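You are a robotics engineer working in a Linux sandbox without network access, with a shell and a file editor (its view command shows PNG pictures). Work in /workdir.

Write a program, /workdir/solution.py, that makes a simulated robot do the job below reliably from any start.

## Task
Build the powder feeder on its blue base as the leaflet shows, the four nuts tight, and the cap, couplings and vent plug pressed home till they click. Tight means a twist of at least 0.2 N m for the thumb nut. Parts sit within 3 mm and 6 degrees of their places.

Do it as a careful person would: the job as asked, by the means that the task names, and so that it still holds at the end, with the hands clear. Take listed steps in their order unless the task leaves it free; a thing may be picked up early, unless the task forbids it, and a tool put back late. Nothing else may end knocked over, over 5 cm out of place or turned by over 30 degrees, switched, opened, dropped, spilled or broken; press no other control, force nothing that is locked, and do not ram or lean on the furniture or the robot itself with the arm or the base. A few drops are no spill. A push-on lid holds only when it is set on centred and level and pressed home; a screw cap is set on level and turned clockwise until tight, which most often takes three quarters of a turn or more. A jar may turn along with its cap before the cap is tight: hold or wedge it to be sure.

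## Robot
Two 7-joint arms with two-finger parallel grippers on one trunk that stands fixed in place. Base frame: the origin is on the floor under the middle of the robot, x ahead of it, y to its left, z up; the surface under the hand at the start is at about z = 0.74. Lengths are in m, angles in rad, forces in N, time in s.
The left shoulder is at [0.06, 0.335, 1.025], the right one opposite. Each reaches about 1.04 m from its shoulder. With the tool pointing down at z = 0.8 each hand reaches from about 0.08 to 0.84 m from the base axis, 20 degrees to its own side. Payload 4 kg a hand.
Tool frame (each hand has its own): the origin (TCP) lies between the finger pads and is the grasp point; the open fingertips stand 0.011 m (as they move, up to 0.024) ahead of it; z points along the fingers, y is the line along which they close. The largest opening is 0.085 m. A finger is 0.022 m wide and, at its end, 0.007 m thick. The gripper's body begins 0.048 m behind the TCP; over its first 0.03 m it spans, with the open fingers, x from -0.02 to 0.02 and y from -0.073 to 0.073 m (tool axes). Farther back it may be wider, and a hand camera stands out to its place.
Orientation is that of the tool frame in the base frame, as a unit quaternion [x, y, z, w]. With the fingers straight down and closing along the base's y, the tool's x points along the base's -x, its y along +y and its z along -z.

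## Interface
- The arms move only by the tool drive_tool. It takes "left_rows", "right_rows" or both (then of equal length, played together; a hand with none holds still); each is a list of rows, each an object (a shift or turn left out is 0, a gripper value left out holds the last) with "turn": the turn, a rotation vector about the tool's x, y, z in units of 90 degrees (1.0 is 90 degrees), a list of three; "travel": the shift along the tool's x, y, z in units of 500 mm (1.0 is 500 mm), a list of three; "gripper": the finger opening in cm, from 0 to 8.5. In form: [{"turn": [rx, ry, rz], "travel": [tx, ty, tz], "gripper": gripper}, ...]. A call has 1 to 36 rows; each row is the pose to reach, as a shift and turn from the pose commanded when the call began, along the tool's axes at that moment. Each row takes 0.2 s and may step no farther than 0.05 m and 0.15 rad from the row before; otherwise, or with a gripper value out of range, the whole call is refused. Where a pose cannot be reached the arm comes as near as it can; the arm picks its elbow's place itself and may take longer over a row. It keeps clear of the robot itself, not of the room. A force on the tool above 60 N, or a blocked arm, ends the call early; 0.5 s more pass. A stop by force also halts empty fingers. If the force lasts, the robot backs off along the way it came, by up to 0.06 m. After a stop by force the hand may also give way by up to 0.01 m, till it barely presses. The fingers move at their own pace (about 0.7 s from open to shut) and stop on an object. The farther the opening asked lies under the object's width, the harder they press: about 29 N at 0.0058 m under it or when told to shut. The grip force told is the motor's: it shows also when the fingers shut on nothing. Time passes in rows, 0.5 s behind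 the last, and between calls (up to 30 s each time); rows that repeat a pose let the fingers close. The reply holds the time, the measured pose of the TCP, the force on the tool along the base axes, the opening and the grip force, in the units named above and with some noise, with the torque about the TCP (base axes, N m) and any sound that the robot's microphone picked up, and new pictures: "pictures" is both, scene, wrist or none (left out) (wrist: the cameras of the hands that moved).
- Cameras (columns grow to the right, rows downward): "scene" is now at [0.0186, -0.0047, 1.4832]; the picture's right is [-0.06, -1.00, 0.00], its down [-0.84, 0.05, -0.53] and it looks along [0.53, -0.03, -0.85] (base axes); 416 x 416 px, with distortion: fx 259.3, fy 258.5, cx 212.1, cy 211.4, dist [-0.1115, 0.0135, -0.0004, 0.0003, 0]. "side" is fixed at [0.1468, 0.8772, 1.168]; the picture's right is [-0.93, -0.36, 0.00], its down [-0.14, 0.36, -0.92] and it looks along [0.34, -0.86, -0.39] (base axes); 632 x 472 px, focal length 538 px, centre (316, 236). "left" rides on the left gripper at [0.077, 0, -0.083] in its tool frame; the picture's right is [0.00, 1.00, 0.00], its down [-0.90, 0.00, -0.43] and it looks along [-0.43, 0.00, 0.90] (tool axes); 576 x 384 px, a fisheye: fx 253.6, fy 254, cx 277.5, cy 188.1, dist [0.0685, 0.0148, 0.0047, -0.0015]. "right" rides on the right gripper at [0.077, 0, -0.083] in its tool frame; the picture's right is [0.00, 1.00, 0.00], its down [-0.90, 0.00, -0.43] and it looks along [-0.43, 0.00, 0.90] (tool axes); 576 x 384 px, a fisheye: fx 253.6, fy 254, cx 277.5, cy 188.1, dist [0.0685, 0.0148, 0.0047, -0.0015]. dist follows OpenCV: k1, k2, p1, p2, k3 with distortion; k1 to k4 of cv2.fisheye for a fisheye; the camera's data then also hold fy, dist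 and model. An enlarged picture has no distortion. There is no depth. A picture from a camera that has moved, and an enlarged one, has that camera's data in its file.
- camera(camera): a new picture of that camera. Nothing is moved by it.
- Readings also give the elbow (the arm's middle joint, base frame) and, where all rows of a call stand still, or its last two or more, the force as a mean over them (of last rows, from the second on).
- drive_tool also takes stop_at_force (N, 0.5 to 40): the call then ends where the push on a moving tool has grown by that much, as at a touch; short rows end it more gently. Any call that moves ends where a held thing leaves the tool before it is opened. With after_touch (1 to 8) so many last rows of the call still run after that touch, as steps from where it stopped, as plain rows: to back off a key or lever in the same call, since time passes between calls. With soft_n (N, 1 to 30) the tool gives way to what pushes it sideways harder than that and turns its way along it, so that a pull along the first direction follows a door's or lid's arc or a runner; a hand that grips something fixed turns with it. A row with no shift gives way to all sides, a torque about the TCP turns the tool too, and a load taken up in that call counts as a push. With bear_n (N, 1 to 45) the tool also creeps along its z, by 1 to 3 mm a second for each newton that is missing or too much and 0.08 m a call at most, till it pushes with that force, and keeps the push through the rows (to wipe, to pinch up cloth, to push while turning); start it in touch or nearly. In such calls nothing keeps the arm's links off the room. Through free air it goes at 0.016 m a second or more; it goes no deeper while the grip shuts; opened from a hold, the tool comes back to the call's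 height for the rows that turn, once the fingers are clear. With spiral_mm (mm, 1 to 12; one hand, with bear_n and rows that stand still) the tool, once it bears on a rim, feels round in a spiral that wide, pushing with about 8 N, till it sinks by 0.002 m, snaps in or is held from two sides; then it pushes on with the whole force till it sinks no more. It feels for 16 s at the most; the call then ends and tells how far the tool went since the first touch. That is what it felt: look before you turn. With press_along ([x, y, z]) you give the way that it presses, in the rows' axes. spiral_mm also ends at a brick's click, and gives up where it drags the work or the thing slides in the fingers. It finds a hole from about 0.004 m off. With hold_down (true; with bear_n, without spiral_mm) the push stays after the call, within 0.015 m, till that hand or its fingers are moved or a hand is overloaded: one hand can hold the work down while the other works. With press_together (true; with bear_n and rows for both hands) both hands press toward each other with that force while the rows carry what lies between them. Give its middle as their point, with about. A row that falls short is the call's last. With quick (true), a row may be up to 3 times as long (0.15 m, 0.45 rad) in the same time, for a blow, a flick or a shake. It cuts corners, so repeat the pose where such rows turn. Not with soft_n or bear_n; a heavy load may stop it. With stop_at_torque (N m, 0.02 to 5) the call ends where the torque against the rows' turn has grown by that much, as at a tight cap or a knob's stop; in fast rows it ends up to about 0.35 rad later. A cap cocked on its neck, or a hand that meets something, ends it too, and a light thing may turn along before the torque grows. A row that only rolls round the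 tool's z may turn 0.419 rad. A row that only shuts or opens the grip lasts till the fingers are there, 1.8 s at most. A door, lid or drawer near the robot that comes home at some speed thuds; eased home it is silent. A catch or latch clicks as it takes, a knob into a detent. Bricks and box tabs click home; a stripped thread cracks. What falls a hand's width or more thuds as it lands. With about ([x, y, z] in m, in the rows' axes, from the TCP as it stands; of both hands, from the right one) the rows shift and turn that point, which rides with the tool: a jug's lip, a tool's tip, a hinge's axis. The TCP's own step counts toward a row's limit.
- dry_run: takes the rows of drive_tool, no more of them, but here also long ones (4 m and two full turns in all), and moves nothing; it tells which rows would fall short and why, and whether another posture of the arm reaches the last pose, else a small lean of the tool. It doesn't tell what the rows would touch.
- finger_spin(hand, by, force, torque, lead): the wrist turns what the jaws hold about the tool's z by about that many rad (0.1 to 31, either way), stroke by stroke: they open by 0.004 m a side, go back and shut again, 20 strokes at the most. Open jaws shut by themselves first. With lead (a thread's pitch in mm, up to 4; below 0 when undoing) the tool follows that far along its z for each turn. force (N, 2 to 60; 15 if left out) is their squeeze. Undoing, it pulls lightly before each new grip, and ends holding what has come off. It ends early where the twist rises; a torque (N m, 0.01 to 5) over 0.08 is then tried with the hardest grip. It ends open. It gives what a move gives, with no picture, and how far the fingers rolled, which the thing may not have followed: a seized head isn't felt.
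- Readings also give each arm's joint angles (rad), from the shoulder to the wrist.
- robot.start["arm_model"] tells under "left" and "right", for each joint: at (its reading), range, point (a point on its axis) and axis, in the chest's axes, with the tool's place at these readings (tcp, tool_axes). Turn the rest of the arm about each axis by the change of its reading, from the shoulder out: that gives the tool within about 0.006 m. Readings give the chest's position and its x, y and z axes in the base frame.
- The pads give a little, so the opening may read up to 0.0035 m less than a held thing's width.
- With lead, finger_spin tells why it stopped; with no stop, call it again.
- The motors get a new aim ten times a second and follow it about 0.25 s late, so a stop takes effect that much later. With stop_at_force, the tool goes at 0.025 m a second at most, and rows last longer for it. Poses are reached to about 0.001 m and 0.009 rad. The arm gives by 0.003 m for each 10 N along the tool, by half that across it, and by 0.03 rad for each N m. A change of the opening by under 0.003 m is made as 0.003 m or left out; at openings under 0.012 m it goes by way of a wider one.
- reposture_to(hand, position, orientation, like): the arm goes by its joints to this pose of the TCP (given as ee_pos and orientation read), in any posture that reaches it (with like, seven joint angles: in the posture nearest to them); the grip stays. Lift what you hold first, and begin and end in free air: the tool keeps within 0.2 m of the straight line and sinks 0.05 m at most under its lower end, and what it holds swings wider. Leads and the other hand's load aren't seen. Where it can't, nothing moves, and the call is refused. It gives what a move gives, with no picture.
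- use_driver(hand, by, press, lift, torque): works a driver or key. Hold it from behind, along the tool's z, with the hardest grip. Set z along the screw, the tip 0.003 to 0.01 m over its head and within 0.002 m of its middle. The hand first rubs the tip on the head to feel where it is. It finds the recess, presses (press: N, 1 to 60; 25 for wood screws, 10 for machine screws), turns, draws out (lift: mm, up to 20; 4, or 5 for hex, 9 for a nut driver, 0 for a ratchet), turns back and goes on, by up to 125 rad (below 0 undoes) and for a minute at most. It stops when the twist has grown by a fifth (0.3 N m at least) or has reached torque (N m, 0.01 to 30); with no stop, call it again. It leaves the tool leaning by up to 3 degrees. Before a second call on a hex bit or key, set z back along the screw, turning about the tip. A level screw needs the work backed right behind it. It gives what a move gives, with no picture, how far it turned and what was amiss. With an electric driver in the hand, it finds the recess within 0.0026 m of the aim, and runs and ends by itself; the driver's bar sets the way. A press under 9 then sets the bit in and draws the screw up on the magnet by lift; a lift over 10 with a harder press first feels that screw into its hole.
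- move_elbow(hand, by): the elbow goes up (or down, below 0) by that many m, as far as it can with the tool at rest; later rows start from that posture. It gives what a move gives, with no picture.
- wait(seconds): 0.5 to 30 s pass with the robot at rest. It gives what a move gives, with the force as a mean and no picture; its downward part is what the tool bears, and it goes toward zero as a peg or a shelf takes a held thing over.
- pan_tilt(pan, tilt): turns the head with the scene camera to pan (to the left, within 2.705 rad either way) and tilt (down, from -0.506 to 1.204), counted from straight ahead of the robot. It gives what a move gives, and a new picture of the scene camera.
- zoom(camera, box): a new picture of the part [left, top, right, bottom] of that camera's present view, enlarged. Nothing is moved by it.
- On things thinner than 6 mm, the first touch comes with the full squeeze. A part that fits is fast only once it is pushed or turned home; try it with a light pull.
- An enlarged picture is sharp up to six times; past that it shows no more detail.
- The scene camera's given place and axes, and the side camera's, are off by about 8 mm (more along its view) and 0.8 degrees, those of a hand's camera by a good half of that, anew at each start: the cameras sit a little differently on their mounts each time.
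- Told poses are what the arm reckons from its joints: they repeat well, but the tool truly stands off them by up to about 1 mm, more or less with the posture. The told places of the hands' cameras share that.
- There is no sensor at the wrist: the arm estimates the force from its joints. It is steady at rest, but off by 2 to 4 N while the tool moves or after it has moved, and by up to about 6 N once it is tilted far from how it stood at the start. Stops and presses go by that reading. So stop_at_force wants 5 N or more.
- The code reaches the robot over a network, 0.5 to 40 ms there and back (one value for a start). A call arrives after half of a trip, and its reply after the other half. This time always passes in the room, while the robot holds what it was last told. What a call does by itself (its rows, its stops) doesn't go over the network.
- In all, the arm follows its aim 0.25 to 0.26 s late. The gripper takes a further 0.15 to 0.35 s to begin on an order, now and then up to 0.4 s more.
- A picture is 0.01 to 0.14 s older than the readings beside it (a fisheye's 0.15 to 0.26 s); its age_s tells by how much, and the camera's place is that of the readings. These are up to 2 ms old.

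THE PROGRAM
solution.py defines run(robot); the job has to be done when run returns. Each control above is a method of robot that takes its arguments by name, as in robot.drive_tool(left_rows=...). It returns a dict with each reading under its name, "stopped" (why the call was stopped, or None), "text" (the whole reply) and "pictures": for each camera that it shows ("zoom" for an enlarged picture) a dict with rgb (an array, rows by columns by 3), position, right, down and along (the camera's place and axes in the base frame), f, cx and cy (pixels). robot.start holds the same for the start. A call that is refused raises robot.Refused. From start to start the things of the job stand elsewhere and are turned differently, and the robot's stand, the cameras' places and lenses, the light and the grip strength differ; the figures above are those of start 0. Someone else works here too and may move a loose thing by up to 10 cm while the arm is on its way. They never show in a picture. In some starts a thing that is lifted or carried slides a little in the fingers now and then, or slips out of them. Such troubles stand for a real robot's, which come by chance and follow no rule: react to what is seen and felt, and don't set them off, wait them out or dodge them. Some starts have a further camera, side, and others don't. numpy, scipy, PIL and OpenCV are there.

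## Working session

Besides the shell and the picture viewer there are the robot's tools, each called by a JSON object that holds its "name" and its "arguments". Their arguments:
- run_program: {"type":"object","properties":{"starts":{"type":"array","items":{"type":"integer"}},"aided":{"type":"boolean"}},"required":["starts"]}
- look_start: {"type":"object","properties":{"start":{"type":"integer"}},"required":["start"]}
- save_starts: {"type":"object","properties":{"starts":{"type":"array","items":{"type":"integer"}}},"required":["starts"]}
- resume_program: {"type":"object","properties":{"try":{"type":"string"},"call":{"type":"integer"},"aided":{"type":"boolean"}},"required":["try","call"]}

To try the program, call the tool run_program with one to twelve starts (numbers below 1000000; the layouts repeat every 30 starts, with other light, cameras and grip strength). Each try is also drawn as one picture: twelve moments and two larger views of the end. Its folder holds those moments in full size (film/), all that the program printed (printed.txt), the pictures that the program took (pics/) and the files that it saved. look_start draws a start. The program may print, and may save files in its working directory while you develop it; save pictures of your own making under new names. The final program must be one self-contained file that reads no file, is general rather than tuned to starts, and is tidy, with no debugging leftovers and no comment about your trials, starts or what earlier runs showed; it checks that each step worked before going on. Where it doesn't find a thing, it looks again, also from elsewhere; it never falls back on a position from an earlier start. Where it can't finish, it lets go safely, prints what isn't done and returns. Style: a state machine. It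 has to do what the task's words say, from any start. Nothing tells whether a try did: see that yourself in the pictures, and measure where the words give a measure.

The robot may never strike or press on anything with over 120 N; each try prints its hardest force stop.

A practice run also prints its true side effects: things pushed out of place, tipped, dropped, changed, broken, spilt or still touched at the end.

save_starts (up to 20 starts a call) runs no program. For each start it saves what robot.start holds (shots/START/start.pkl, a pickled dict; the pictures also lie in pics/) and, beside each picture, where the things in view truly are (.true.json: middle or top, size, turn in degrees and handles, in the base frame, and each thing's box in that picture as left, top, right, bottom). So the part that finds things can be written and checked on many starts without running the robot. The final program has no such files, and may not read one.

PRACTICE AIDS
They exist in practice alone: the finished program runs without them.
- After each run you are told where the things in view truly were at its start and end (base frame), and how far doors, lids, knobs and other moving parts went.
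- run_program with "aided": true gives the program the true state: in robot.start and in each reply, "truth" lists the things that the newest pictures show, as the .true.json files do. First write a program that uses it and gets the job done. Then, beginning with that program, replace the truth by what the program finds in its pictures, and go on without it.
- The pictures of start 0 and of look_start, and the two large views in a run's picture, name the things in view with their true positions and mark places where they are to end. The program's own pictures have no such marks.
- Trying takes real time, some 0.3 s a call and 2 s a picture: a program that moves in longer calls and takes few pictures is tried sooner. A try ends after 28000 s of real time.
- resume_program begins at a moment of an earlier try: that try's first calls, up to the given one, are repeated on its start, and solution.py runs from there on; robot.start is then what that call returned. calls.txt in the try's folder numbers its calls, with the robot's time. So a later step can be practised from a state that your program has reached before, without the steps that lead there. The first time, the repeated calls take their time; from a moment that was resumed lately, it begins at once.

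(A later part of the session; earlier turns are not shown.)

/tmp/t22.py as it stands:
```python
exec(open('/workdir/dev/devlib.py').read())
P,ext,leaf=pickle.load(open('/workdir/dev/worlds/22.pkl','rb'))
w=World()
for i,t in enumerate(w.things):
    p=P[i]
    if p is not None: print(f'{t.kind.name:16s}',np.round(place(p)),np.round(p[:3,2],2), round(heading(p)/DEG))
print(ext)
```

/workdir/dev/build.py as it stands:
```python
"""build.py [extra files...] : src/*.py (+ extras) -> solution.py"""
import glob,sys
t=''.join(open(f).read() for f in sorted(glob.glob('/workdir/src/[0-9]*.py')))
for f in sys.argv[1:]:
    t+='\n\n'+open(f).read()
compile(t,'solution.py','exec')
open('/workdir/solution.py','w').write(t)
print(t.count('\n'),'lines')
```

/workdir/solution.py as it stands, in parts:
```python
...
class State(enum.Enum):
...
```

```bash
cd /workdir; sed -i 's/22.pkl/5.pkl/' /tmp/t22.py; python /tmp/t22.py | grep -E "nut|base|rack"; tail -12 /tmp/p1.txt; (timeout 900 python dev/t_plan.py q 23 25 > /tmp/p3.txt 2>&1 &); timeout 550 python dev/t_plan.py v 22; cat /tmp/p3.txt
```

```text
rack             [ 706. -112.  740.] [0. 0. 1.] 0
base             [612. 113. 739.] [0. 0. 1.] -92
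nut              [490.  32. 740.] [0. 0. 1.] 0
nut              [492. 184. 740.] [0. 0. 1.] 0
nut              [490.  32. 740.] [0. 0. 1.] 0
  green coupling  r PARK         c7.7 hc0.0 w16 | d457 t-10 s0.10 room 25 | d574 t-10 s0.00 room 18
The feeder is built.
   hops 30 cpu 68 sim 854
== 11
  green coupling  r PARK    rack c7.4 hc0.6 w16 | d655 t-37 s0.22 room 25 | d527 t53 s0.83 room 25
The feeder is built.
   hops 29 cpu 39 sim 857
== 12
  yellow coupling l PARK         c8.3 hc0.2 w16 | d467 t-30 s0.00 room 14 | d642 t-30 s0.00 room 23
  vent plug       l PARK         c8.6 hc0.0 w18 | d597 t10 s0.42 room 25 | d564 t10 s0.07 room 25
The feeder is built.
   hops 29 cpu 64 sim 809
== 22
  green coupling  l PARK         c4.5 hc2.2 w32 | d702 t0 s0.59 room 5 | d637 t0 s0.00 room 17
  glide ring      l SET          c0.2 hc0.1 w44 | d509 t-10 s0.00 room 13 | d660 t-10 s0.00 room 17
  disc            l SET          c0.1 hc0.0 w27 | d553 t0 s0.00 room 25 | d610 t0 s0.00 room 11
  cap             r CLICK        c2.3 hc0.4 w18 | d701 t25 s0.58 room 11 | d650 t25 s0.07 room 8
  chamber ring    l SET          c2.1 hc0.0 w5 | d601 t0 s0.00 room 25 | d611 t0 s0.00 room 16
  cover           l SET          c0.2 hc0.0 w40 | d470 t-10 s0.19 room 25 | d664 t-10 s0.04 room 25
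  nut             l RUN_DOWN     c0.0 hc0.0 w28 | d644 t0 s0.00 room 13 | d553 t0 s0.00 room 12
  nut             l SCREW        c0.4 hc0.0 w28 | d658 t0 s0.35 room 25 | d686 t0 s0.36 room 12
  nut             r SCREW        c0.4 hc0.0 w28 | d560 t0 s0.00 room 20 | d690 t0 s0.41 room 12
  nut             r PARK         c2.7 hc0.0 w28 | d513 t0 s0.19 room 25 | d618 t0 s0.00 room 15
  nut             l SCREW        c0.1 hc0.0 w28 | d600 t0 s0.00 room 12 | d655 t0 s0.00 room 12
  nut             l SCREW        c0.0 hc0.0 w28 | d553 t0 s0.00 room 12 | d553 t0 s0.00 room 12
  nut             l SCREW        c0.0 hc0.0 w28 | d589 t0 s0.10 room 12 | d589 t0 s0.00 room 12
  nut             l SCREW        c0.0 hc0.0 w28 | d655 t0 s0.83 room 12 | d655 t0 s0.00 room 12
  nut             l SCREW        c0.4 hc0.0 w28 | d686 t0 s0.36 room 12 | d686 t0 s0.36 room 12
  nut             l SCREW        c0.0 hc0.0 w28 | d553 t0 s0.00 room 12 | d553 t0 s0.00 room 12
  black shoe      r SET          c1.1 hc0.1 w22 | d674 t18 s0.18 room 25 | d661 t18 s0.00 room 7
  white shoe      l SET          c2.2 hc0.2 w28 | d687 t25 s0.37 room 25 | d578 t25 s0.01 room 6
  yellow coupling r PARK    rack c6.2 hc0.2 w16 | d687 t-25 s0.37 room 13 | d702 t65 s0.59 room 25
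  yellow coupling l CLICK        c1.2 hc0.0 w16 | d682 t10 s0.31 room 25 | d552 t10 s0.00 room 6
  green coupling  l PARK         c8.4 hc0.0 w16 | d648 t-10 s0.00 room 25 | d562 t-10 s0.00 room 15
  green coupling  r PARK    rack c5.7 hc0.8 w16 | d599 t-45 s0.31 room 10 | d616 t45 s0.32 room 25
  green coupling  r CLICK        c1.3 hc0.1 w16 | d615 t18 s0.04 room 25 | d659 t18 s0.00 room 6
  vent plug       r PARK         c7.9 hc0.0 w18 | d494 t-10 s0.10 room 25 | d670 t-10 s0.17 room 14
  vent plug       l PARK    rack c5.2 hc0.3 w18 | d511 t-25 s0.00 room 23 | d668 t65 s0.55 room 25
  funnel          l SET          c0.0 hc0.0 w58 | d571 t0 s0.00 room 25 | d655 t0 s0.00 room 25
  stirrer         l SET          c0.0 hc0.0 w12 | d612 t0 s0.00 room 25 | d663 t0 s0.04 room 25
  sight tube      l SET          c0.0 hc0.0 w50 | d665 t0 s0.06 room 25 | d668 t0 s0.10 room 25
  sieve           l SET          c0.2 hc0.1 w52 | d654 t10 s0.00 room 25 | d624 t10 s0.00 room 25
  lid             r SET          c1.1 hc0.4 w56 | d607 t25 s0.03 room 25 | d679 t25 s0.25 room 25
  vent plug       l CLICK        c0.3 hc0.0 w18 | d682 t10 s0.31 room 25 | d634 t10 s0.00 room 25
The feeder is built.
   hops 31 cpu 80 sim 860
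== 23
  yellow coupling l PARK    rack c8.3 hc0.2 w16 | d649 t-25 s0.00 room 3 | d692 t65 s0.45 room 8
  vent plug       r PARK         c9.0 hc0.0 w18 | d580 t-0 s0.00 room 5 | d613 t-0 s0.17 room 25
The feeder is built.
   hops 28 cpu 64 sim 763
```

```bash
cd /workdir; cat /tmp/p3.txt | tail -4
cat dev/hooks.py | head -80; python dev/build.py dev/spy.py dev/hooks.py; python -c "import ast;ast.parse(open('solution.py').read())"; ps aux | grep python | head; rm -rf /tmp/src_021; cp -r src /tmp/src_021
```

```text
  yellow coupling l PARK    rack c8.3 hc0.2 w16 | d649 t-25 s0.00 room 3 | d692 t65 s0.45 room 8
  vent plug       r PARK         c9.0 hc0.0 w18 | d580 t-0 s0.00 room 5 | d613 t-0 s0.17 room 25
The feeder is built.
   hops 28 cpu 64 sim 763
# ---- development hooks
cv2.setNumThreads(1)
def desc(a, p):
    return 'd%.0f t%.0f s%.2f' % (np.linalg.norm(a.to_wrist(p)), np.sign(p[2, 0])*angle_between(p[:3, 2], -Z)/DEG, a.strain(p))
def mname(m):
    return next((k.name for k in KINDS.values() if k.model is m), 'pads')
_support = support
def support(model, pose, views, others=()):
    s = _support(model, pose, views, others); f = sys._getframe(1); who = f.f_code.co_name
    if who == 'evidence': return s
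    if who == 'judge' and f.f_back.f_code.co_name == 'inspect': who = 'inspect'
    if who in ('inspect', 'align', 'verify', 'confirm', 'measure_load', 'measure_nut', 'pick', 'check_feeder') and views:
        log(f' {who} {mname(model)} sup {s:.2f}', show(pose), f'eye {np.linalg.norm(views[0].eye-place(pose)):.0f} pts', sum(len(Outline(v, model, pose, others)) for v in views))
        ims = [draw(v, [(model, pose)], others) for v in views[-2:]]
        Spy.k += 1; cv2.imwrite(f'd_{Spy.k:04d}_{Spy.n}_{who}_{mname(model).replace(" ", "")}.jpg', np.hstack(ims)[..., ::-1], [1, 80])
    return s
Spy.k = 0
_assign = World.assign
def assign(self, search, finds, least):
    _assign(self, search, finds, least)
    for t in self.things:
        for f in finds:
            if f.pose is t.pose: log(f' found {t.kind.name} {f.score:.2f}', t.middle, 'lean %.0f yaw %.0f' % (angle_between(t.pose[:3, 2], Z)/DEG, heading(t.pose)/DEG))
World.assign = assign
class DevJob(Job):
    def run(self):
        for st in State:
            if st is not State.DONE: setattr(self, st.name.lower(), self.wrap(st.name, getattr(self, st.name.lower())))
        Job.run(self)
    def wrap(self, name, f):
        def call():
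            log(name, self.steps[0].part if self.steps else '', f'cpu {time.process_time():.0f}', 'swivel', *['%.0f' % (a.swivel()/DEG) for a in self.arms])
            try: return f()
            except (Setback, self.robot.Refused) as e:
                log('!!! SETBACK', name, self.steps[0].part if self.steps else '', e); raise
        return call
    def survey(self):
        r = Job.survey(self)
        for a in self.arms: log(' mount', a.side, '%.2f' % a.mount_support, place(a.mount)-place(TOLD_MOUNT), rotvec(a.mount@inverse(TOLD_MOUNT))/DEG)
        log(' table', *self.world.extent, 'leaflet', None if self.world.leaflet is None else place(self.world.leaflet), 'missing', [t.kind.name for t in self.world.missing()])
        pickle.dump(({i: t.pose for i, t in enumerate(self.world.things)}, self.world.extent, self.world.leaflet), open('world.pkl', 'wb'))
        pickle.dump({a.side: (a.mount, a.wood, a.camera_offset) for a in self.arms}, open('mounts.pkl', 'wb'))
        return r
    def adopt(s, hop, state):
        r = Job.adopt(s, hop, state); h = s.hop; pl = s.planner(h.thing); w = h.hold.width
        rooms = pl.room_at_work(h.take, w+4), pl.room_at_work(h.put, w+4)
        log(f'>> {h.thing.kind.name} {h.arm.side[0]} {h.seat.finish.name} {"rack" if h.seat.receiver is s.world.rack else ""} c{h.cost:.1f} hc{h.hold.cost:.1f} w{w:.0f} | {desc(h.arm,h.take)} room {rooms[0]:.0f} | {desc(h.arm,h.put)} room {rooms[1]:.0f}')
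        return r
    def note_load(s, held):
        old = s.hop.hold.held; Job.note_load(s, held)
        log(' load', place(held)-place(old), rotvec(held@inverse(old))/DEG)
    def sink(s, goal, heights):
        left = Job.sink(s, goal, heights); e = inverse(goal)@s.arm.pose
        log(f' sink left {left:.1f} xy', (place(s.arm.pose)-place(goal))[:2], 'rot', rotvec(e)/DEG)
        return left
def which_start(robot):
    return int(os.getcwd().split('start')[-1])
def prepare(job, start): pass
def run(robot):
    import resource, traceback
    start = which_start(robot); log('start', start, os.getcwd())
    job = DevJob(Spy(robot)); prepare(job, start)
    try: job.run()
    except Exception:
        log(traceback.format_exc()); raise
    finally: log('END cpu %.0f rss %d' % (time.process_time(), resource.getrusage(0).ru_maxrss/1024))
2592 lines
agent     7332  0.0  0.0   7696  3220 ?        S    04:29   0:00 timeout 900 python dev/t_plan.py q 23 25
agent     7363  0.0  0.0   4320  2644 ?        S    04:30   0:00 grep python
```

{"name": "run_program", "arguments": {"starts": [24,26,27,28,29,30,39,40,43,50,52,81], "aided": true}}

```text
start 24: the program ran to its end; ended at 2103 s after 1037 calls; force stops 0; side effects: none; picture: runs/021_start24/film.png
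truly, at the start (base frame, m): feeder drive base middle [0.633, -0.047, 0.793], turned -93.0 degrees; glide ring middle [0.771, 0.38, 0.745], turned 15.0 degrees; metering disc middle [0.505, 0.387, 0.749], turned -147.0 degrees; chamber ring middle [0.699, 0.18, 0.766], turned -3.0 degrees; chamber cover middle [0.52, 0.16, 0.756], turned -44.0 degrees; white spreader shoe middle [0.607, -0.348, 0.767], turned 171.0 degrees; black suction shoe middle [0.849, -0.164, 0.767], turned -71.0 degrees; hopper funnel middle [0.474, -0.26, 0.768], turned 53.0 degrees; stirrer cone middle [0.498, -0.09, 0.776], turned 161.0 degrees; sight tube middle [0.732, 0.298, 0.768], turned -81.0 degrees; powder sieve middle [0.78, -0.009, 0.75], turned -90.0 degrees; hopper lid middle [0.634, -0.537, 0.75], turned -151.0 degrees; red hub cap middle [0.598, -0.401, 0.747], turned 60.0 degrees; thumb nut middle [0.492, -0.185, 0.747], turned 159.0 degrees; thumb nut middle [0.495, -0.351, 0.747], turned -65.0 degrees; thumb nut middle [0.546, -0.18, 0.747], turned -73.0 degrees
truly, at the end (base frame, m): feeder drive base middle [0.633, -0.047, 0.793], turned -93.0 degrees; glide ring middle [0.634, -0.03, 0.78], turned -18.0 degrees; metering disc middle [0.634, -0.03, 0.794], turned -94.0 degrees; chamber ring middle [0.634, -0.03, 0.796], turned 8.0 degrees; chamber cover middle [0.634, -0.029, 0.838], turned -93.0 degrees; white spreader shoe middle [0.633, 0.008, 0.819], turned 88.0 degrees; black suction shoe middle [0.628, -0.065, 0.819], turned -92.0 degrees; hopper funnel middle [0.664, -0.031, 0.863], turned 95.0 degrees; stirrer cone middle [0.664, -0.031, 0.878], turned -157.0 degrees; sight tube middle [0.664, -0.031, 0.909], turned -99.0 degrees; powder sieve middle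 [0.665, -0.031, 0.937], turned -154.0 degrees; hopper lid middle [0.666, -0.032, 0.949], turned -154.0 degrees; red hub cap middle [0.634, -0.029, 0.812], turned 41.0 degrees; thumb nut middle [0.577, -0.08, 0.839], turned 164.0 degrees; thumb nut middle [0.691, 0.021, 0.839], turned -73.0 degrees; thumb nut middle [0.583, 0.028, 0.839], turned -80.0 degrees
Setback in insert: the black shoe stays 3 mm above its seat
The feeder is built.

start 26: the program ran to its end; ended at 2053 s after 1020 calls; force stops 0; side effects: none; picture: runs/021_start26/film.png
truly, at the start (base frame, m): feeder drive base middle [0.664, 0.123, 0.793], turned -2.0 degrees; glide ring middle [0.449, 0.092, 0.745], turned 38.0 degrees; metering disc middle [0.422, 0.468, 0.749], turned 57.0 degrees; chamber ring middle [0.563, 0.305, 0.766], turned -145.0 degrees; chamber cover middle [0.364, 0.284, 0.756], turned 96.0 degrees; white spreader shoe middle [0.326, -0.196, 0.767], turned -21.0 degrees; black suction shoe middle [0.67, -0.084, 0.767], turned -58.0 degrees; hopper funnel middle [0.542, -0.347, 0.768], turned -17.0 degrees; stirrer cone middle [0.482, 0.021, 0.776], turned -60.0 degrees; sight tube middle [0.628, 0.523, 0.768], turned 23.0 degrees; powder sieve middle [0.453, -0.187, 0.75], turned -17.0 degrees; hopper lid middle [0.319, -0.014, 0.75], turned -50.0 degrees; red hub cap middle [0.526, 0.119, 0.747], turned -24.0 degrees; thumb nut middle [0.301, -0.292, 0.747], turned -161.0 degrees; thumb nut middle [0.363, -0.264, 0.747], turned -151.0 degrees; thumb nut middle [0.35, 0.065, 0.747], turned -57.0 degrees
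truly, at the end (base frame, m): feeder drive base middle [0.664, 0.123, 0.793], turned -2.0 degrees; glide ring middle [0.646, 0.123, 0.78], turned -9.0 degrees; metering disc middle [0.646, 0.123, 0.794], turned -96.0 degrees; chamber ring middle [0.646, 0.124, 0.796], turned -146.0 degrees; chamber cover middle [0.646, 0.124, 0.838], turned -2.0 degrees; white spreader shoe middle [0.61, 0.121, 0.819], turned -1.0 degrees; black suction shoe middle [0.682, 0.119, 0.819], turned -2.0 degrees; hopper funnel middle [0.648, 0.153, 0.863], turned -63.0 degrees; stirrer cone middle [0.648, 0.153, 0.878], turned -47.0 degrees; sight tube middle [0.648, 0.153, 0.909], turned -9.0 degrees; powder sieve middle [0.649, 0.154, 0.937], turned -16.0 degrees; hopper lid middle [0.649, 0.154, 0.949], turned -85.0 degrees; red hub cap middle [0.646, 0.123, 0.812], turned -39.0 degrees; thumb nut middle [0.594, 0.179, 0.839], turned -140.0 degrees; thumb nut middle [0.702, 0.176, 0.839], turned -160.0 degrees; thumb nut middle [0.698, 0.068, 0.839], turned -38.0 degrees
Setback in align: the green coupling slipped out of the fingers
Setback in align: the vent plug slipped out of the fingers
Setback in align: the lid slipped out of the fingers
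Setback in align: the lid slipped out of the fingers
The feeder is built.

start 27: the program ran to its end; ended at 1864 s after 887 calls; force stops 0; side effects: none; picture: runs/021_start27/film.png
truly, at the start (base frame, m): feeder drive base middle [0.492, 0.07, 0.793], turned -175.0 degrees; glide ring middle [0.526, 0.493, 0.745], turned -46.0 degrees; metering disc middle [0.256, 0.432, 0.749], turned 157.0 degrees; chamber ring middle [0.546, 0.234, 0.766], turned -99.0 degrees; chamber cover middle [0.329, 0.255, 0.756], turned -66.0 degrees; white spreader shoe middle [0.265, -0.114, 0.767], turned 15.0 degrees; black suction shoe middle [0.658, -0.171, 0.767], turned -137.0 degrees; hopper funnel middle [0.27, -0.356, 0.768], turned -94.0 degrees; stirrer cone middle [0.321, 0.061, 0.776], turned 162.0 degrees; sight tube middle [0.515, 0.416, 0.768], turned 76.0 degrees; powder sieve middle [0.332, -0.098, 0.75], turned 138.0 degrees; hopper lid middle [0.272, -0.191, 0.75], turned 92.0 degrees; red hub cap middle [0.6, -0.22, 0.747], turned 37.0 degrees; thumb nut middle [0.574, -0.065, 0.747], turned -160.0 degrees; thumb nut middle [0.359, -0.03, 0.747], turned -11.0 degrees; thumb nut middle [0.485, -0.38, 0.747], turned -91.0 degrees
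truly, at the end (base frame, m): feeder drive base middle [0.492, 0.07, 0.793], turned -175.0 degrees; glide ring middle [0.509, 0.071, 0.78], turned -161.0 degrees; metering disc middle [0.509, 0.071, 0.794], turned 95.0 degrees; chamber ring middle [0.51, 0.071, 0.796], turned -80.0 degrees; chamber cover middle [0.509, 0.071, 0.838], turned -175.0 degrees; white spreader shoe middle [0.545, 0.078, 0.819], turned 3.0 degrees; black suction shoe middle [0.473, 0.073, 0.819], turned 4.0 degrees; hopper funnel middle [0.511, 0.042, 0.863], turned 16.0 degrees; stirrer cone middle [0.511, 0.042, 0.878], turned 136.0 degrees; sight tube middle [0.511, 0.041, 0.909], turned 51.0 degrees; powder sieve middle [0.51, 0.041, 0.937], turned 173.0 degrees; hopper lid middle [0.51, 0.041, 0.949], turned 126.0 degrees; red hub cap middle [0.51, 0.071, 0.812], turned 73.0 degrees; thumb nut middle [0.559, 0.13, 0.839], turned -139.0 degrees; thumb nut middle [0.46, 0.013, 0.839], turned -31.0 degrees; thumb nut middle [0.451, 0.12, 0.839], turned -67.0 degrees
The feeder is built.

start 28: the program ran to its end; ended at 2001 s after 1010 calls; force stops 0; side effects: none; picture: runs/021_start28/film.png
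truly, at the start (base frame, m): feeder drive base middle [0.538, 0.031, 0.793], turned 3.0 degrees; glide ring middle [0.518, 0.382, 0.745], turned 118.0 degrees; metering disc middle [0.551, 0.504, 0.749], turned 108.0 degrees; chamber ring middle [0.673, 0.208, 0.766], turned 109.0 degrees; chamber cover middle [0.456, 0.238, 0.756], turned 14.0 degrees; white spreader shoe middle [0.809, -0.252, 0.767], turned 115.0 degrees; black suction shoe middle [0.39, -0.159, 0.767], turned -119.0 degrees; hopper funnel middle [0.671, -0.413, 0.768], turned 172.0 degrees; stirrer cone middle [0.47, -0.13, 0.776], turned 62.0 degrees; sight tube middle [0.668, 0.403, 0.768], turned 147.0 degrees; powder sieve middle [0.388, -0.038, 0.75], turned -29.0 degrees; hopper lid middle [0.559, -0.182, 0.75], turned -149.0 degrees; red hub cap middle [0.716, 0.078, 0.747], turned -50.0 degrees; thumb nut middle [0.376, 0.057, 0.747], turned 128.0 degrees; thumb nut middle [0.402, -0.219, 0.747], turned -172.0 degrees; thumb nut middle [0.53, -0.321, 0.747], turned 107.0 degrees
truly, at the end (base frame, m): feeder drive base middle [0.538, 0.031, 0.793], turned 3.0 degrees; glide ring middle [0.52, 0.029, 0.78], turned 47.0 degrees; metering disc middle [0.521, 0.029, 0.794], turned 3.0 degrees; chamber ring middle [0.52, 0.03, 0.796], turned 67.0 degrees; chamber cover middle [0.52, 0.03, 0.838], turned 3.0 degrees; white spreader shoe middle [0.485, 0.024, 0.819], turned -176.0 degrees; black suction shoe middle [0.557, 0.028, 0.819], turned -176.0 degrees; hopper funnel middle [0.519, 0.06, 0.863], turned -46.0 degrees; stirrer cone middle [0.519, 0.06, 0.878], turned 64.0 degrees; sight tube middle [0.519, 0.06, 0.909], turned 106.0 degrees; powder sieve middle [0.52, 0.06,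 0.937], turned 64.0 degrees; hopper lid middle [0.519, 0.06, 0.949], turned -157.0 degrees; red hub cap middle [0.52, 0.03, 0.812], turned -106.0 degrees; thumb nut middle [0.469, -0.027, 0.839], turned 7.0 degrees; thumb nut middle [0.463, 0.081, 0.839], turned -175.0 degrees; thumb nut middle [0.571, 0.087, 0.839], turned 57.0 degrees
Setback in align: the chamber ring slipped out of the fingers
Setback in align: the funnel slipped out of the fingers
The feeder is built.

start 29: the program ran to its end; ended at 2040 s after 982 calls; force stops 0; side effects: none; picture: runs/021_start29/film.png
truly, at the start (base frame, m): feeder drive base middle [0.478, 0.096, 0.793], turned -155.0 degrees; glide ring middle [0.528, 0.437, 0.745], turned 33.0 degrees; metering disc middle [0.413, 0.482, 0.749], turned 169.0 degrees; chamber ring middle [0.698, 0.308, 0.766], turned 74.0 degrees; chamber cover middle [0.471, 0.294, 0.756], turned -82.0 degrees; white spreader shoe middle [0.47, -0.219, 0.767], turned -98.0 degrees; black suction shoe middle [0.735, -0.221, 0.767], turned -75.0 degrees; hopper funnel middle [0.826, -0.274, 0.768], turned 95.0 degrees; stirrer cone middle [0.684, -0.018, 0.776], turned 7.0 degrees; sight tube middle [0.608, 0.482, 0.768], turned -7.0 degrees; powder sieve middle [0.77, 0.115, 0.75], turned 97.0 degrees; hopper lid middle [0.779, -0.119, 0.75], turned 50.0 degrees; red hub cap middle [0.581, 0.282, 0.747], turned 70.0 degrees; thumb nut middle [0.663, 0.032, 0.747], turned 63.0 degrees; thumb nut middle [0.641, 0.117, 0.747], turned 30.0 degrees; thumb nut middle [0.493, -0.053, 0.747], turned 22.0 degrees
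truly, at the end (base frame, m): feeder drive base middle [0.478, 0.096, 0.793], turned -155.0 degrees; glide ring middle [0.495, 0.103, 0.78], turned -3.0 degrees; metering disc middle [0.494, 0.103, 0.794], turned 115.0 degrees; chamber ring middle [0.495, 0.104, 0.796], turned 39.0 degrees; chamber cover middle [0.495, 0.103, 0.838], turned -155.0 degrees; white spreader shoe middle [0.526, 0.122, 0.819], turned 23.0 degrees; black suction shoe middle [0.46, 0.092, 0.819], turned 24.0 degrees; hopper funnel middle [0.508, 0.076, 0.863], turned 179.0 degrees; stirrer cone middle [0.508, 0.076, 0.878], turned 32.0 degrees; sight tube middle [0.508, 0.075, 0.909], turned -42.0 degrees; powder sieve middle [0.509, 0.075, 0.937], turned 77.0 degrees; hopper lid middle [0.51, 0.075, 0.949], turned 74.0 degrees; red hub cap middle [0.495, 0.104, 0.812], turned 52.0 degrees; thumb nut middle [0.423, 0.13, 0.839], turned 18.0 degrees; thumb nut middle [0.521, 0.175, 0.839], turned -9.0 degrees; thumb nut middle [0.468, 0.032, 0.839], turned -97.0 degrees
The feeder is built.

start 30: the program ran to its end; ended at 1990 s after 997 calls; force stops 0; side effects: none; picture: runs/021_start30/film.png
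truly, at the start (base frame, m): feeder drive base middle [0.418, -0.099, 0.793], turned 4.0 degrees; glide ring middle [0.378, 0.251, 0.745], turned 87.0 degrees; metering disc middle [0.336, 0.384, 0.749], turned -155.0 degrees; chamber ring middle [0.514, 0.247, 0.766], turned 96.0 degrees; chamber cover middle [0.484, 0.071, 0.756], turned -84.0 degrees; white spreader shoe middle [0.549, -0.036, 0.767], turned 12.0 degrees; black suction shoe middle [0.638, -0.089, 0.767], turned 132.0 degrees; hopper funnel middle [0.579, -0.536, 0.768], turned 176.0 degrees; stirrer cone middle [0.603, 0.004, 0.776], turned -147.0 degrees; sight tube middle [0.547, 0.363, 0.768], turned -105.0 degrees; powder sieve middle [0.457, -0.507, 0.75], turned -44.0 degrees; hopper lid middle [0.711, -0.313, 0.75], turned 27.0 degrees; red hub cap middle [0.31, 0.04, 0.747], turned -86.0 degrees; thumb nut middle [0.47, -0.305, 0.747], turned -135.0 degrees; thumb nut middle [0.307, -0.241, 0.747], turned 141.0 degrees; thumb nut middle [0.289, -0.161, 0.747], turned -4.0 degrees
truly, at the end (base frame, m): feeder drive base middle [0.418, -0.099, 0.793], turned 4.0 degrees; glide ring middle [0.4, -0.1, 0.78], turned 31.0 degrees; metering disc middle [0.401, -0.1, 0.794], turned -176.0 degrees; chamber ring middle [0.4, -0.101, 0.796], turned 71.0 degrees; chamber cover middle [0.401, -0.1, 0.838], turned 4.0 degrees; white spreader shoe middle [0.365, -0.106, 0.819], turned 3.0 degrees; black suction shoe middle [0.437, -0.101, 0.819], turned -175.0 degrees; hopper funnel middle [0.399, -0.07, 0.863], turned -135.0 degrees; stirrer cone middle [0.399, -0.07, 0.878], turned -143.0 degrees; sight tube middle [0.399, -0.07, 0.909], turned -145.0 degrees; powder sieve middle [0.4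, -0.07, 0.937], turned 3.0 degrees; hopper lid middle [0.4, -0.069, 0.949], turned 61.0 degrees; red hub cap middle [0.4, -0.1, 0.812], turned -96.0 degrees; thumb nut middle [0.451, -0.043, 0.839], turned -178.0 degrees; thumb nut middle [0.35, -0.158, 0.839], turned 132.0 degrees; thumb nut middle [0.343, -0.05, 0.839], turned 44.0 degrees
Setback in align: the disc slipped out of the fingers
Setback in align: the disc slipped out of the fingers
Setback in pick: the yellow coupling slipped out of the fingers
Setback in align: the sieve slipped out of the fingers
The feeder is built.

start 39: the program ran to its end; ended at 1849 s after 929 calls; force stops 0; side effects: none; picture: runs/021_start39/film.png
truly, at the start (base frame, m): feeder drive base middle [0.384, 0.112, 0.793], turned 94.0 degrees; glide ring middle [0.538, 0.43, 0.745], turned 81.0 degrees; metering disc middle [0.314, 0.535, 0.749], turned -137.0 degrees; chamber ring middle [0.496, 0.311, 0.766], turned 170.0 degrees; chamber cover middle [0.299, 0.303, 0.756], turned -81.0 degrees; white spreader shoe middle [0.726, -0.149, 0.767], turned 65.0 degrees; black suction shoe middle [0.485, -0.334, 0.767], turned -120.0 degrees; hopper funnel middle [0.545, 0.138, 0.768], turned -18.0 degrees; stirrer cone middle [0.419, -0.053, 0.776], turned 93.0 degrees; sight tube middle [0.435, 0.487, 0.768], turned -11.0 degrees; powder sieve middle [0.353, -0.25, 0.75], turned -114.0 degrees; hopper lid middle [0.644, -0.326, 0.75], turned 66.0 degrees; red hub cap middle [0.304, -0.038, 0.747], turned -83.0 degrees; thumb nut middle [0.306, -0.144, 0.747], turned -50.0 degrees; thumb nut middle [0.322, -0.349, 0.747], turned -9.0 degrees; thumb nut middle [0.251, 0.025, 0.747], turned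 -51.0 degrees
truly, at the end (base frame, m): feeder drive base middle [0.384, 0.112, 0.793], turned 94.0 degrees; glide ring middle [0.385, 0.094, 0.78], turned -5.0 degrees; metering disc middle [0.385, 0.094, 0.794], turned 94.0 degrees; chamber ring middle [0.385, 0.094, 0.796], turned 145.0 degrees; chamber cover middle [0.385, 0.094, 0.838], turned 94.0 degrees; white spreader shoe middle [0.392, 0.058, 0.819], turned 94.0 degrees; black suction shoe middle [0.386, 0.13, 0.819], turned -87.0 degrees; hopper funnel middle [0.356, 0.091, 0.863], turned 3.0 degrees; stirrer cone middle [0.356, 0.091, 0.878], turned 97.0 degrees; sight tube middle [0.356, 0.091, 0.909], turned -67.0 degrees; powder sieve middle [0.357, 0.091, 0.937], turned -80.0 degrees; hopper lid middle [0.357, 0.092, 0.949], turned 115.0 degrees; red hub cap middle [0.385, 0.094, 0.812], turned -83.0 degrees; thumb nut middle [0.442, 0.044, 0.839], turned -51.0 degrees; thumb nut middle [0.435, 0.152, 0.839], turned -45.0 degrees; thumb nut middle [0.327, 0.145, 0.839], turned -92.0 degrees
Setback in pick: the fingers did not close on the nut
Setback in inspect: the nut is not where it was
The feeder is built.

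start 40: the program ran to its end; ended at 1950 s after 954 calls; force stops 0; side effects: none; picture: runs/021_start40/film.png
truly, at the start (base frame, m): feeder drive base middle [0.611, 0.042, 0.793], turned -92.0 degrees; glide ring middle [0.579, 0.445, 0.745], turned -105.0 degrees; metering disc middle [0.459, 0.413, 0.749], turned 71.0 degrees; chamber ring middle [0.695, 0.273, 0.766], turned -83.0 degrees; chamber cover middle [0.457, 0.255, 0.756], turned -107.0 degrees; white spreader shoe middle [0.77, 0.111, 0.767], turned 69.0 degrees; black suction shoe middle [0.474, -0.25, 0.767], turned -75.0 degrees; hopper funnel middle [0.783, -0.064, 0.768], turned 113.0 degrees; stirrer cone middle [0.419, -0.205, 0.776], turned -24.0 degrees; sight tube middle [0.694, 0.446, 0.768], turned -109.0 degrees; powder sieve middle [0.566, -0.207, 0.75], turned -168.0 degrees; hopper lid middle [0.824, -0.291, 0.75], turned -143.0 degrees; red hub cap middle [0.402, 0.05, 0.747], turned 44.0 degrees; thumb nut middle [0.452, -0.366, 0.747], turned -83.0 degrees; thumb nut middle [0.528, -0.083, 0.747], turned -18.0 degrees; thumb nut middle [0.505, -0.167, 0.747], turned -178.0 degrees
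truly, at the end (base frame, m): feeder drive base middle [0.611, 0.042, 0.793], turned -92.0 degrees; glide ring middle [0.611, 0.06, 0.78], turned -121.0 degrees; metering disc middle [0.611, 0.059, 0.794], turned -1.0 degrees; chamber ring middle [0.611, 0.06, 0.796], turned -85.0 degrees; chamber cover middle [0.611, 0.06, 0.838], turned -92.0 degrees; white spreader shoe middle [0.608, 0.096, 0.819], turned 87.0 degrees; black suction shoe middle [0.606, 0.024, 0.819], turned -91.0 degrees; hopper funnel middle [0.641, 0.06, 0.863], turned 141.0 degrees; stirrer cone middle [0.641, 0.06, 0.878], turned 20.0 degrees; sight tube middle [0.641, 0.059, 0.909], turned -141.0 degrees; powder sieve middle [0.641, 0.059, 0.937], turned 175.0 degrees; hopper lid middle [0.641, 0.059, 0.949], turned -99.0 degrees; red hub cap middle [0.611, 0.06, 0.812], turned 29.0 degrees; thumb nut middle [0.667, 0.112, 0.839], turned -95.0 degrees; thumb nut middle [0.559, 0.115, 0.839], turned -10.0 degrees; thumb nut middle [0.664, 0.004, 0.839], turned 147.0 degrees
The feeder is built.

start 43: the program ran to its end; ended at 2179 s after 1064 calls; force stops 0; side effects: none; picture: runs/021_start43/film.png
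truly, at the start (base frame, m): feeder drive base middle [0.504, 0.006, 0.793], turned -172.0 degrees; glide ring middle [0.333, 0.422, 0.745], turned 44.0 degrees; metering disc middle [0.317, 0.1, 0.749], turned -85.0 degrees; chamber ring middle [0.501, 0.237, 0.766], turned -86.0 degrees; chamber cover middle [0.346, 0.259, 0.756], turned -83.0 degrees; white spreader shoe middle [0.365, -0.22, 0.767], turned -115.0 degrees; black suction shoe middle [0.421, -0.205, 0.767], turned -103.0 degrees; hopper funnel middle [0.68, 0.034, 0.768], turned -18.0 degrees; stirrer cone middle [0.505, 0.122, 0.776], turned 178.0 degrees; sight tube middle [0.618, 0.456, 0.768], turned -118.0 degrees; powder sieve middle [0.294, -0.409, 0.75], turned 170.0 degrees; hopper lid middle [0.393, -0.333, 0.75], turned -74.0 degrees; red hub cap middle [0.673, -0.291, 0.747], turned 150.0 degrees; thumb nut middle [0.373, -0.081, 0.747], turned -99.0 degrees; thumb nut middle [0.313, -0.128, 0.747], turned 177.0 degrees; thumb nut middle [0.391, -0.401, 0.747], turned 106.0 degrees
truly, at the end (base frame, m): feeder drive base middle [0.504, 0.006, 0.793], turned -172.0 degrees; glide ring middle [0.522, 0.009, 0.78], turned 55.0 degrees; metering disc middle [0.522, 0.009, 0.794], turned -172.0 degrees; chamber ring middle [0.522, 0.009, 0.796], turned -47.0 degrees; chamber cover middle [0.522, 0.01, 0.838], turned -172.0 degrees; white spreader shoe middle [0.557, 0.019, 0.819], turned -172.0 degrees; black suction shoe middle [0.486, 0.009, 0.819], turned 9.0 degrees; hopper funnel middle [0.526, -0.02, 0.863], turned 24.0 degrees; stirrer cone middle [0.526, -0.02, 0.878], turned 141.0 degrees; sight tube middle [0.527, -0.02, 0.909], turned -170.0 degrees; powder sieve middle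 [0.527, -0.02, 0.937], turned -62.0 degrees; hopper lid middle [0.528, -0.02, 0.949], turned -5.0 degrees; red hub cap middle [0.522, 0.009, 0.812], turned 9.0 degrees; thumb nut middle [0.476, -0.052, 0.839], turned -115.0 degrees; thumb nut middle [0.567, 0.07, 0.839], turned -163.0 degrees; thumb nut middle [0.583, -0.037, 0.839], turned 78.0 degrees
Setback in align: the glide ring slipped out of the fingers
Setback in align: the cap slipped out of the fingers
Setback in align: the funnel slipped out of the fingers
The feeder is built.

start 50: the program ran to its end; ended at 1987 s after 962 calls; force stops 0; side effects: none; picture: runs/021_start50/film.png
truly, at the start (base frame, m): feeder drive base middle [0.464, 0.128, 0.793], turned -83.0 degrees; glide ring middle [0.531, 0.47, 0.745], turned -39.0 degrees; metering disc middle [0.536, 0.636, 0.749], turned -172.0 degrees; chamber ring middle [0.587, 0.316, 0.766], turned -94.0 degrees; chamber cover middle [0.384, 0.415, 0.756], turned -164.0 degrees; white spreader shoe middle [0.628, 0.041, 0.767], turned 27.0 degrees; black suction shoe middle [0.295, 0.057, 0.767], turned 4.0 degrees; hopper funnel middle [0.723, -0.064, 0.768], turned -48.0 degrees; stirrer cone middle [0.593, 0.159, 0.776], turned -99.0 degrees; sight tube middle [0.427, 0.586, 0.768], turned 51.0 degrees; powder sieve middle [0.348, -0.3, 0.75], turned 156.0 degrees; hopper lid middle [0.419, -0.188, 0.75], turned 6.0 degrees; red hub cap middle [0.627, 0.111, 0.747], turned 173.0 degrees; thumb nut middle [0.409, -0.03, 0.747], turned -18.0 degrees; thumb nut middle [0.356, -0.013, 0.747], turned -119.0 degrees; thumb nut middle [0.429, -0.119, 0.747], turned -140.0 degrees
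truly, at the end (base frame, m): feeder drive base middle [0.464, 0.128, 0.793], turned -83.0 degrees; glide ring middle [0.462, 0.146, 0.78], turned -122.0 degrees; metering disc middle [0.462, 0.147, 0.794], turned 97.0 degrees; chamber ring middle [0.463, 0.146, 0.796], turned -146.0 degrees; chamber cover middle [0.463, 0.146, 0.838], turned -83.0 degrees; white spreader shoe middle [0.454, 0.181, 0.819], turned 97.0 degrees; black suction shoe middle [0.463, 0.11, 0.819], turned -81.0 degrees; hopper funnel middle [0.493, 0.15, 0.863], turned -24.0 degrees; stirrer cone middle [0.493, 0.15, 0.878], turned -107.0 degrees; sight tube middle [0.493, 0.15, 0.909], turned -2.0 degrees; powder sieve middle [0.494, 0.149, 0.937], turned -152.0 degrees; hopper lid middle [0.495, 0.149, 0.949], turned 29.0 degrees; red hub cap middle [0.462, 0.146, 0.812], turned -168.0 degrees; thumb nut middle [0.522, 0.099, 0.839], turned -65.0 degrees; thumb nut middle [0.415, 0.086, 0.839], turned -123.0 degrees; thumb nut middle [0.402, 0.193, 0.839], turned -137.0 degrees
Setback in verify: the cover does not sit in its place
The feeder is built.

start 52: the program ran to its end; ended at 2005 s after 976 calls; force stops 0; side effects: none; picture: runs/021_start52/film.png
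truly, at the start (base frame, m): feeder drive base middle [0.632, 0.131, 0.793], turned -89.0 degrees; glide ring middle [0.504, 0.256, 0.745], turned 78.0 degrees; metering disc middle [0.568, 0.546, 0.749], turned -78.0 degrees; chamber ring middle [0.652, 0.348, 0.766], turned 11.0 degrees; chamber cover middle [0.497, 0.384, 0.756], turned -90.0 degrees; white spreader shoe middle [0.774, -0.056, 0.767], turned 170.0 degrees; black suction shoe middle [0.774, -0.232, 0.767], turned 44.0 degrees; hopper funnel middle [0.464, -0.06, 0.768], turned 165.0 degrees; stirrer cone middle [0.449, -0.125, 0.776], turned -100.0 degrees; sight tube middle [0.706, 0.472, 0.768], turned 173.0 degrees; powder sieve middle [0.587, -0.138, 0.75], turned 128.0 degrees; hopper lid middle [0.688, -0.32, 0.75], turned 87.0 degrees; red hub cap middle [0.838, -0.029, 0.747], turned -162.0 degrees; thumb nut middle [0.568, -0.351, 0.747], turned 101.0 degrees; thumb nut middle [0.419, -0.215, 0.747], turned 41.0 degrees; thumb nut middle [0.613, 0.007, 0.747], turned 14.0 degrees
truly, at the end (base frame, m): feeder drive base middle [0.632, 0.131, 0.793], turned -89.0 degrees; glide ring middle [0.631, 0.149, 0.78], turned 93.0 degrees; metering disc middle [0.632, 0.149, 0.794], turned -89.0 degrees; chamber ring middle [0.631, 0.149, 0.796], turned -3.0 degrees; chamber cover middle [0.631, 0.149, 0.838], turned -89.0 degrees; white spreader shoe middle [0.627, 0.185, 0.819], turned 91.0 degrees; black suction shoe middle [0.628, 0.113, 0.819], turned 91.0 degrees; hopper funnel middle [0.661, 0.15, 0.863], turned -164.0 degrees; stirrer cone middle [0.661, 0.15, 0.878], turned -69.0 degrees; sight tube middle [0.662, 0.149, 0.909], turned 143.0 degrees; powder sieve middle [0.662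, 0.149, 0.937], turned 143.0 degrees; hopper lid middle [0.663, 0.149, 0.949], turned 59.0 degrees; red hub cap middle [0.632, 0.149, 0.812], turned -101.0 degrees; thumb nut middle [0.685, 0.203, 0.839], turned 111.0 degrees; thumb nut middle [0.686, 0.095, 0.839], turned 5.0 degrees; thumb nut middle [0.577, 0.202, 0.839], turned 30.0 degrees
The feeder is built.

start 81: the program ran to its end; ended at 1888 s after 938 calls; force stops 0; side effects: none; picture: runs/021_start81/film.png
truly, at the start (base frame, m): feeder drive base middle [0.635, -0.01, 0.793], turned -92.0 degrees; glide ring middle [0.726, 0.446, 0.745], turned -63.0 degrees; metering disc middle [0.493, 0.346, 0.749], turned -173.0 degrees; chamber ring middle [0.75, 0.18, 0.766], turned 3.0 degrees; chamber cover middle [0.508, 0.184, 0.756], turned -76.0 degrees; white spreader shoe middle [0.601, -0.168, 0.767], turned 10.0 degrees; black suction shoe middle [0.765, -0.025, 0.767], turned -168.0 degrees; hopper funnel middle [0.7, -0.422, 0.761], turned -157.0 degrees; stirrer cone middle [0.589, -0.317, 0.776], turned 26.0 degrees; sight tube middle [0.696, 0.303, 0.768], turned -145.0 degrees; powder sieve middle [0.921, -0.363, 0.75], turned -56.0 degrees; hopper lid middle [0.619, -0.485, 0.75], turned 179.0 degrees; red hub cap middle [0.505, -0.124, 0.747], turned -127.0 degrees; thumb nut middle [0.51, -0.19, 0.747], turned 104.0 degrees; thumb nut middle [0.528, -0.339, 0.747], turned -58.0 degrees; thumb nut middle [0.449, -0.261, 0.747], turned 75.0 degrees
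truly, at the end (base frame, m): feeder drive base middle [0.635, -0.01, 0.793], turned -93.0 degrees; glide ring middle [0.636, 0.009, 0.78], turned -109.0 degrees; metering disc middle [0.636, 0.008, 0.794], turned -96.0 degrees; chamber ring middle [0.636, 0.008, 0.796], turned 0.0 degrees; chamber cover middle [0.636, 0.009, 0.838], turned -92.0 degrees; white spreader shoe middle [0.634, 0.045, 0.819], turned -92.0 degrees; black suction shoe middle [0.63, -0.027, 0.819], turned -92.0 degrees; hopper funnel middle [0.666, 0.008, 0.863], turned 43.0 degrees; stirrer cone middle [0.666, 0.008, 0.878], turned -21.0 degrees; sight tube middle [0.666, 0.007, 0.909], turned -147.0 degrees; powder sieve middle [0.667, 0.008, 0.937], turned 24.0 degrees; hopper lid middle [0.667, 0.008, 0.949], turned 147.0 degrees; red hub cap middle [0.636, 0.008, 0.812], turned -99.0 degrees; thumb nut middle [0.687, -0.048, 0.839], turned 48.0 degrees; thumb nut middle [0.58, -0.043, 0.839], turned -57.0 degrees; thumb nut middle [0.692, 0.06, 0.839], turned 51.0 degrees
Setback in align: the glide ring slipped out of the fingers
The feeder is built.
```

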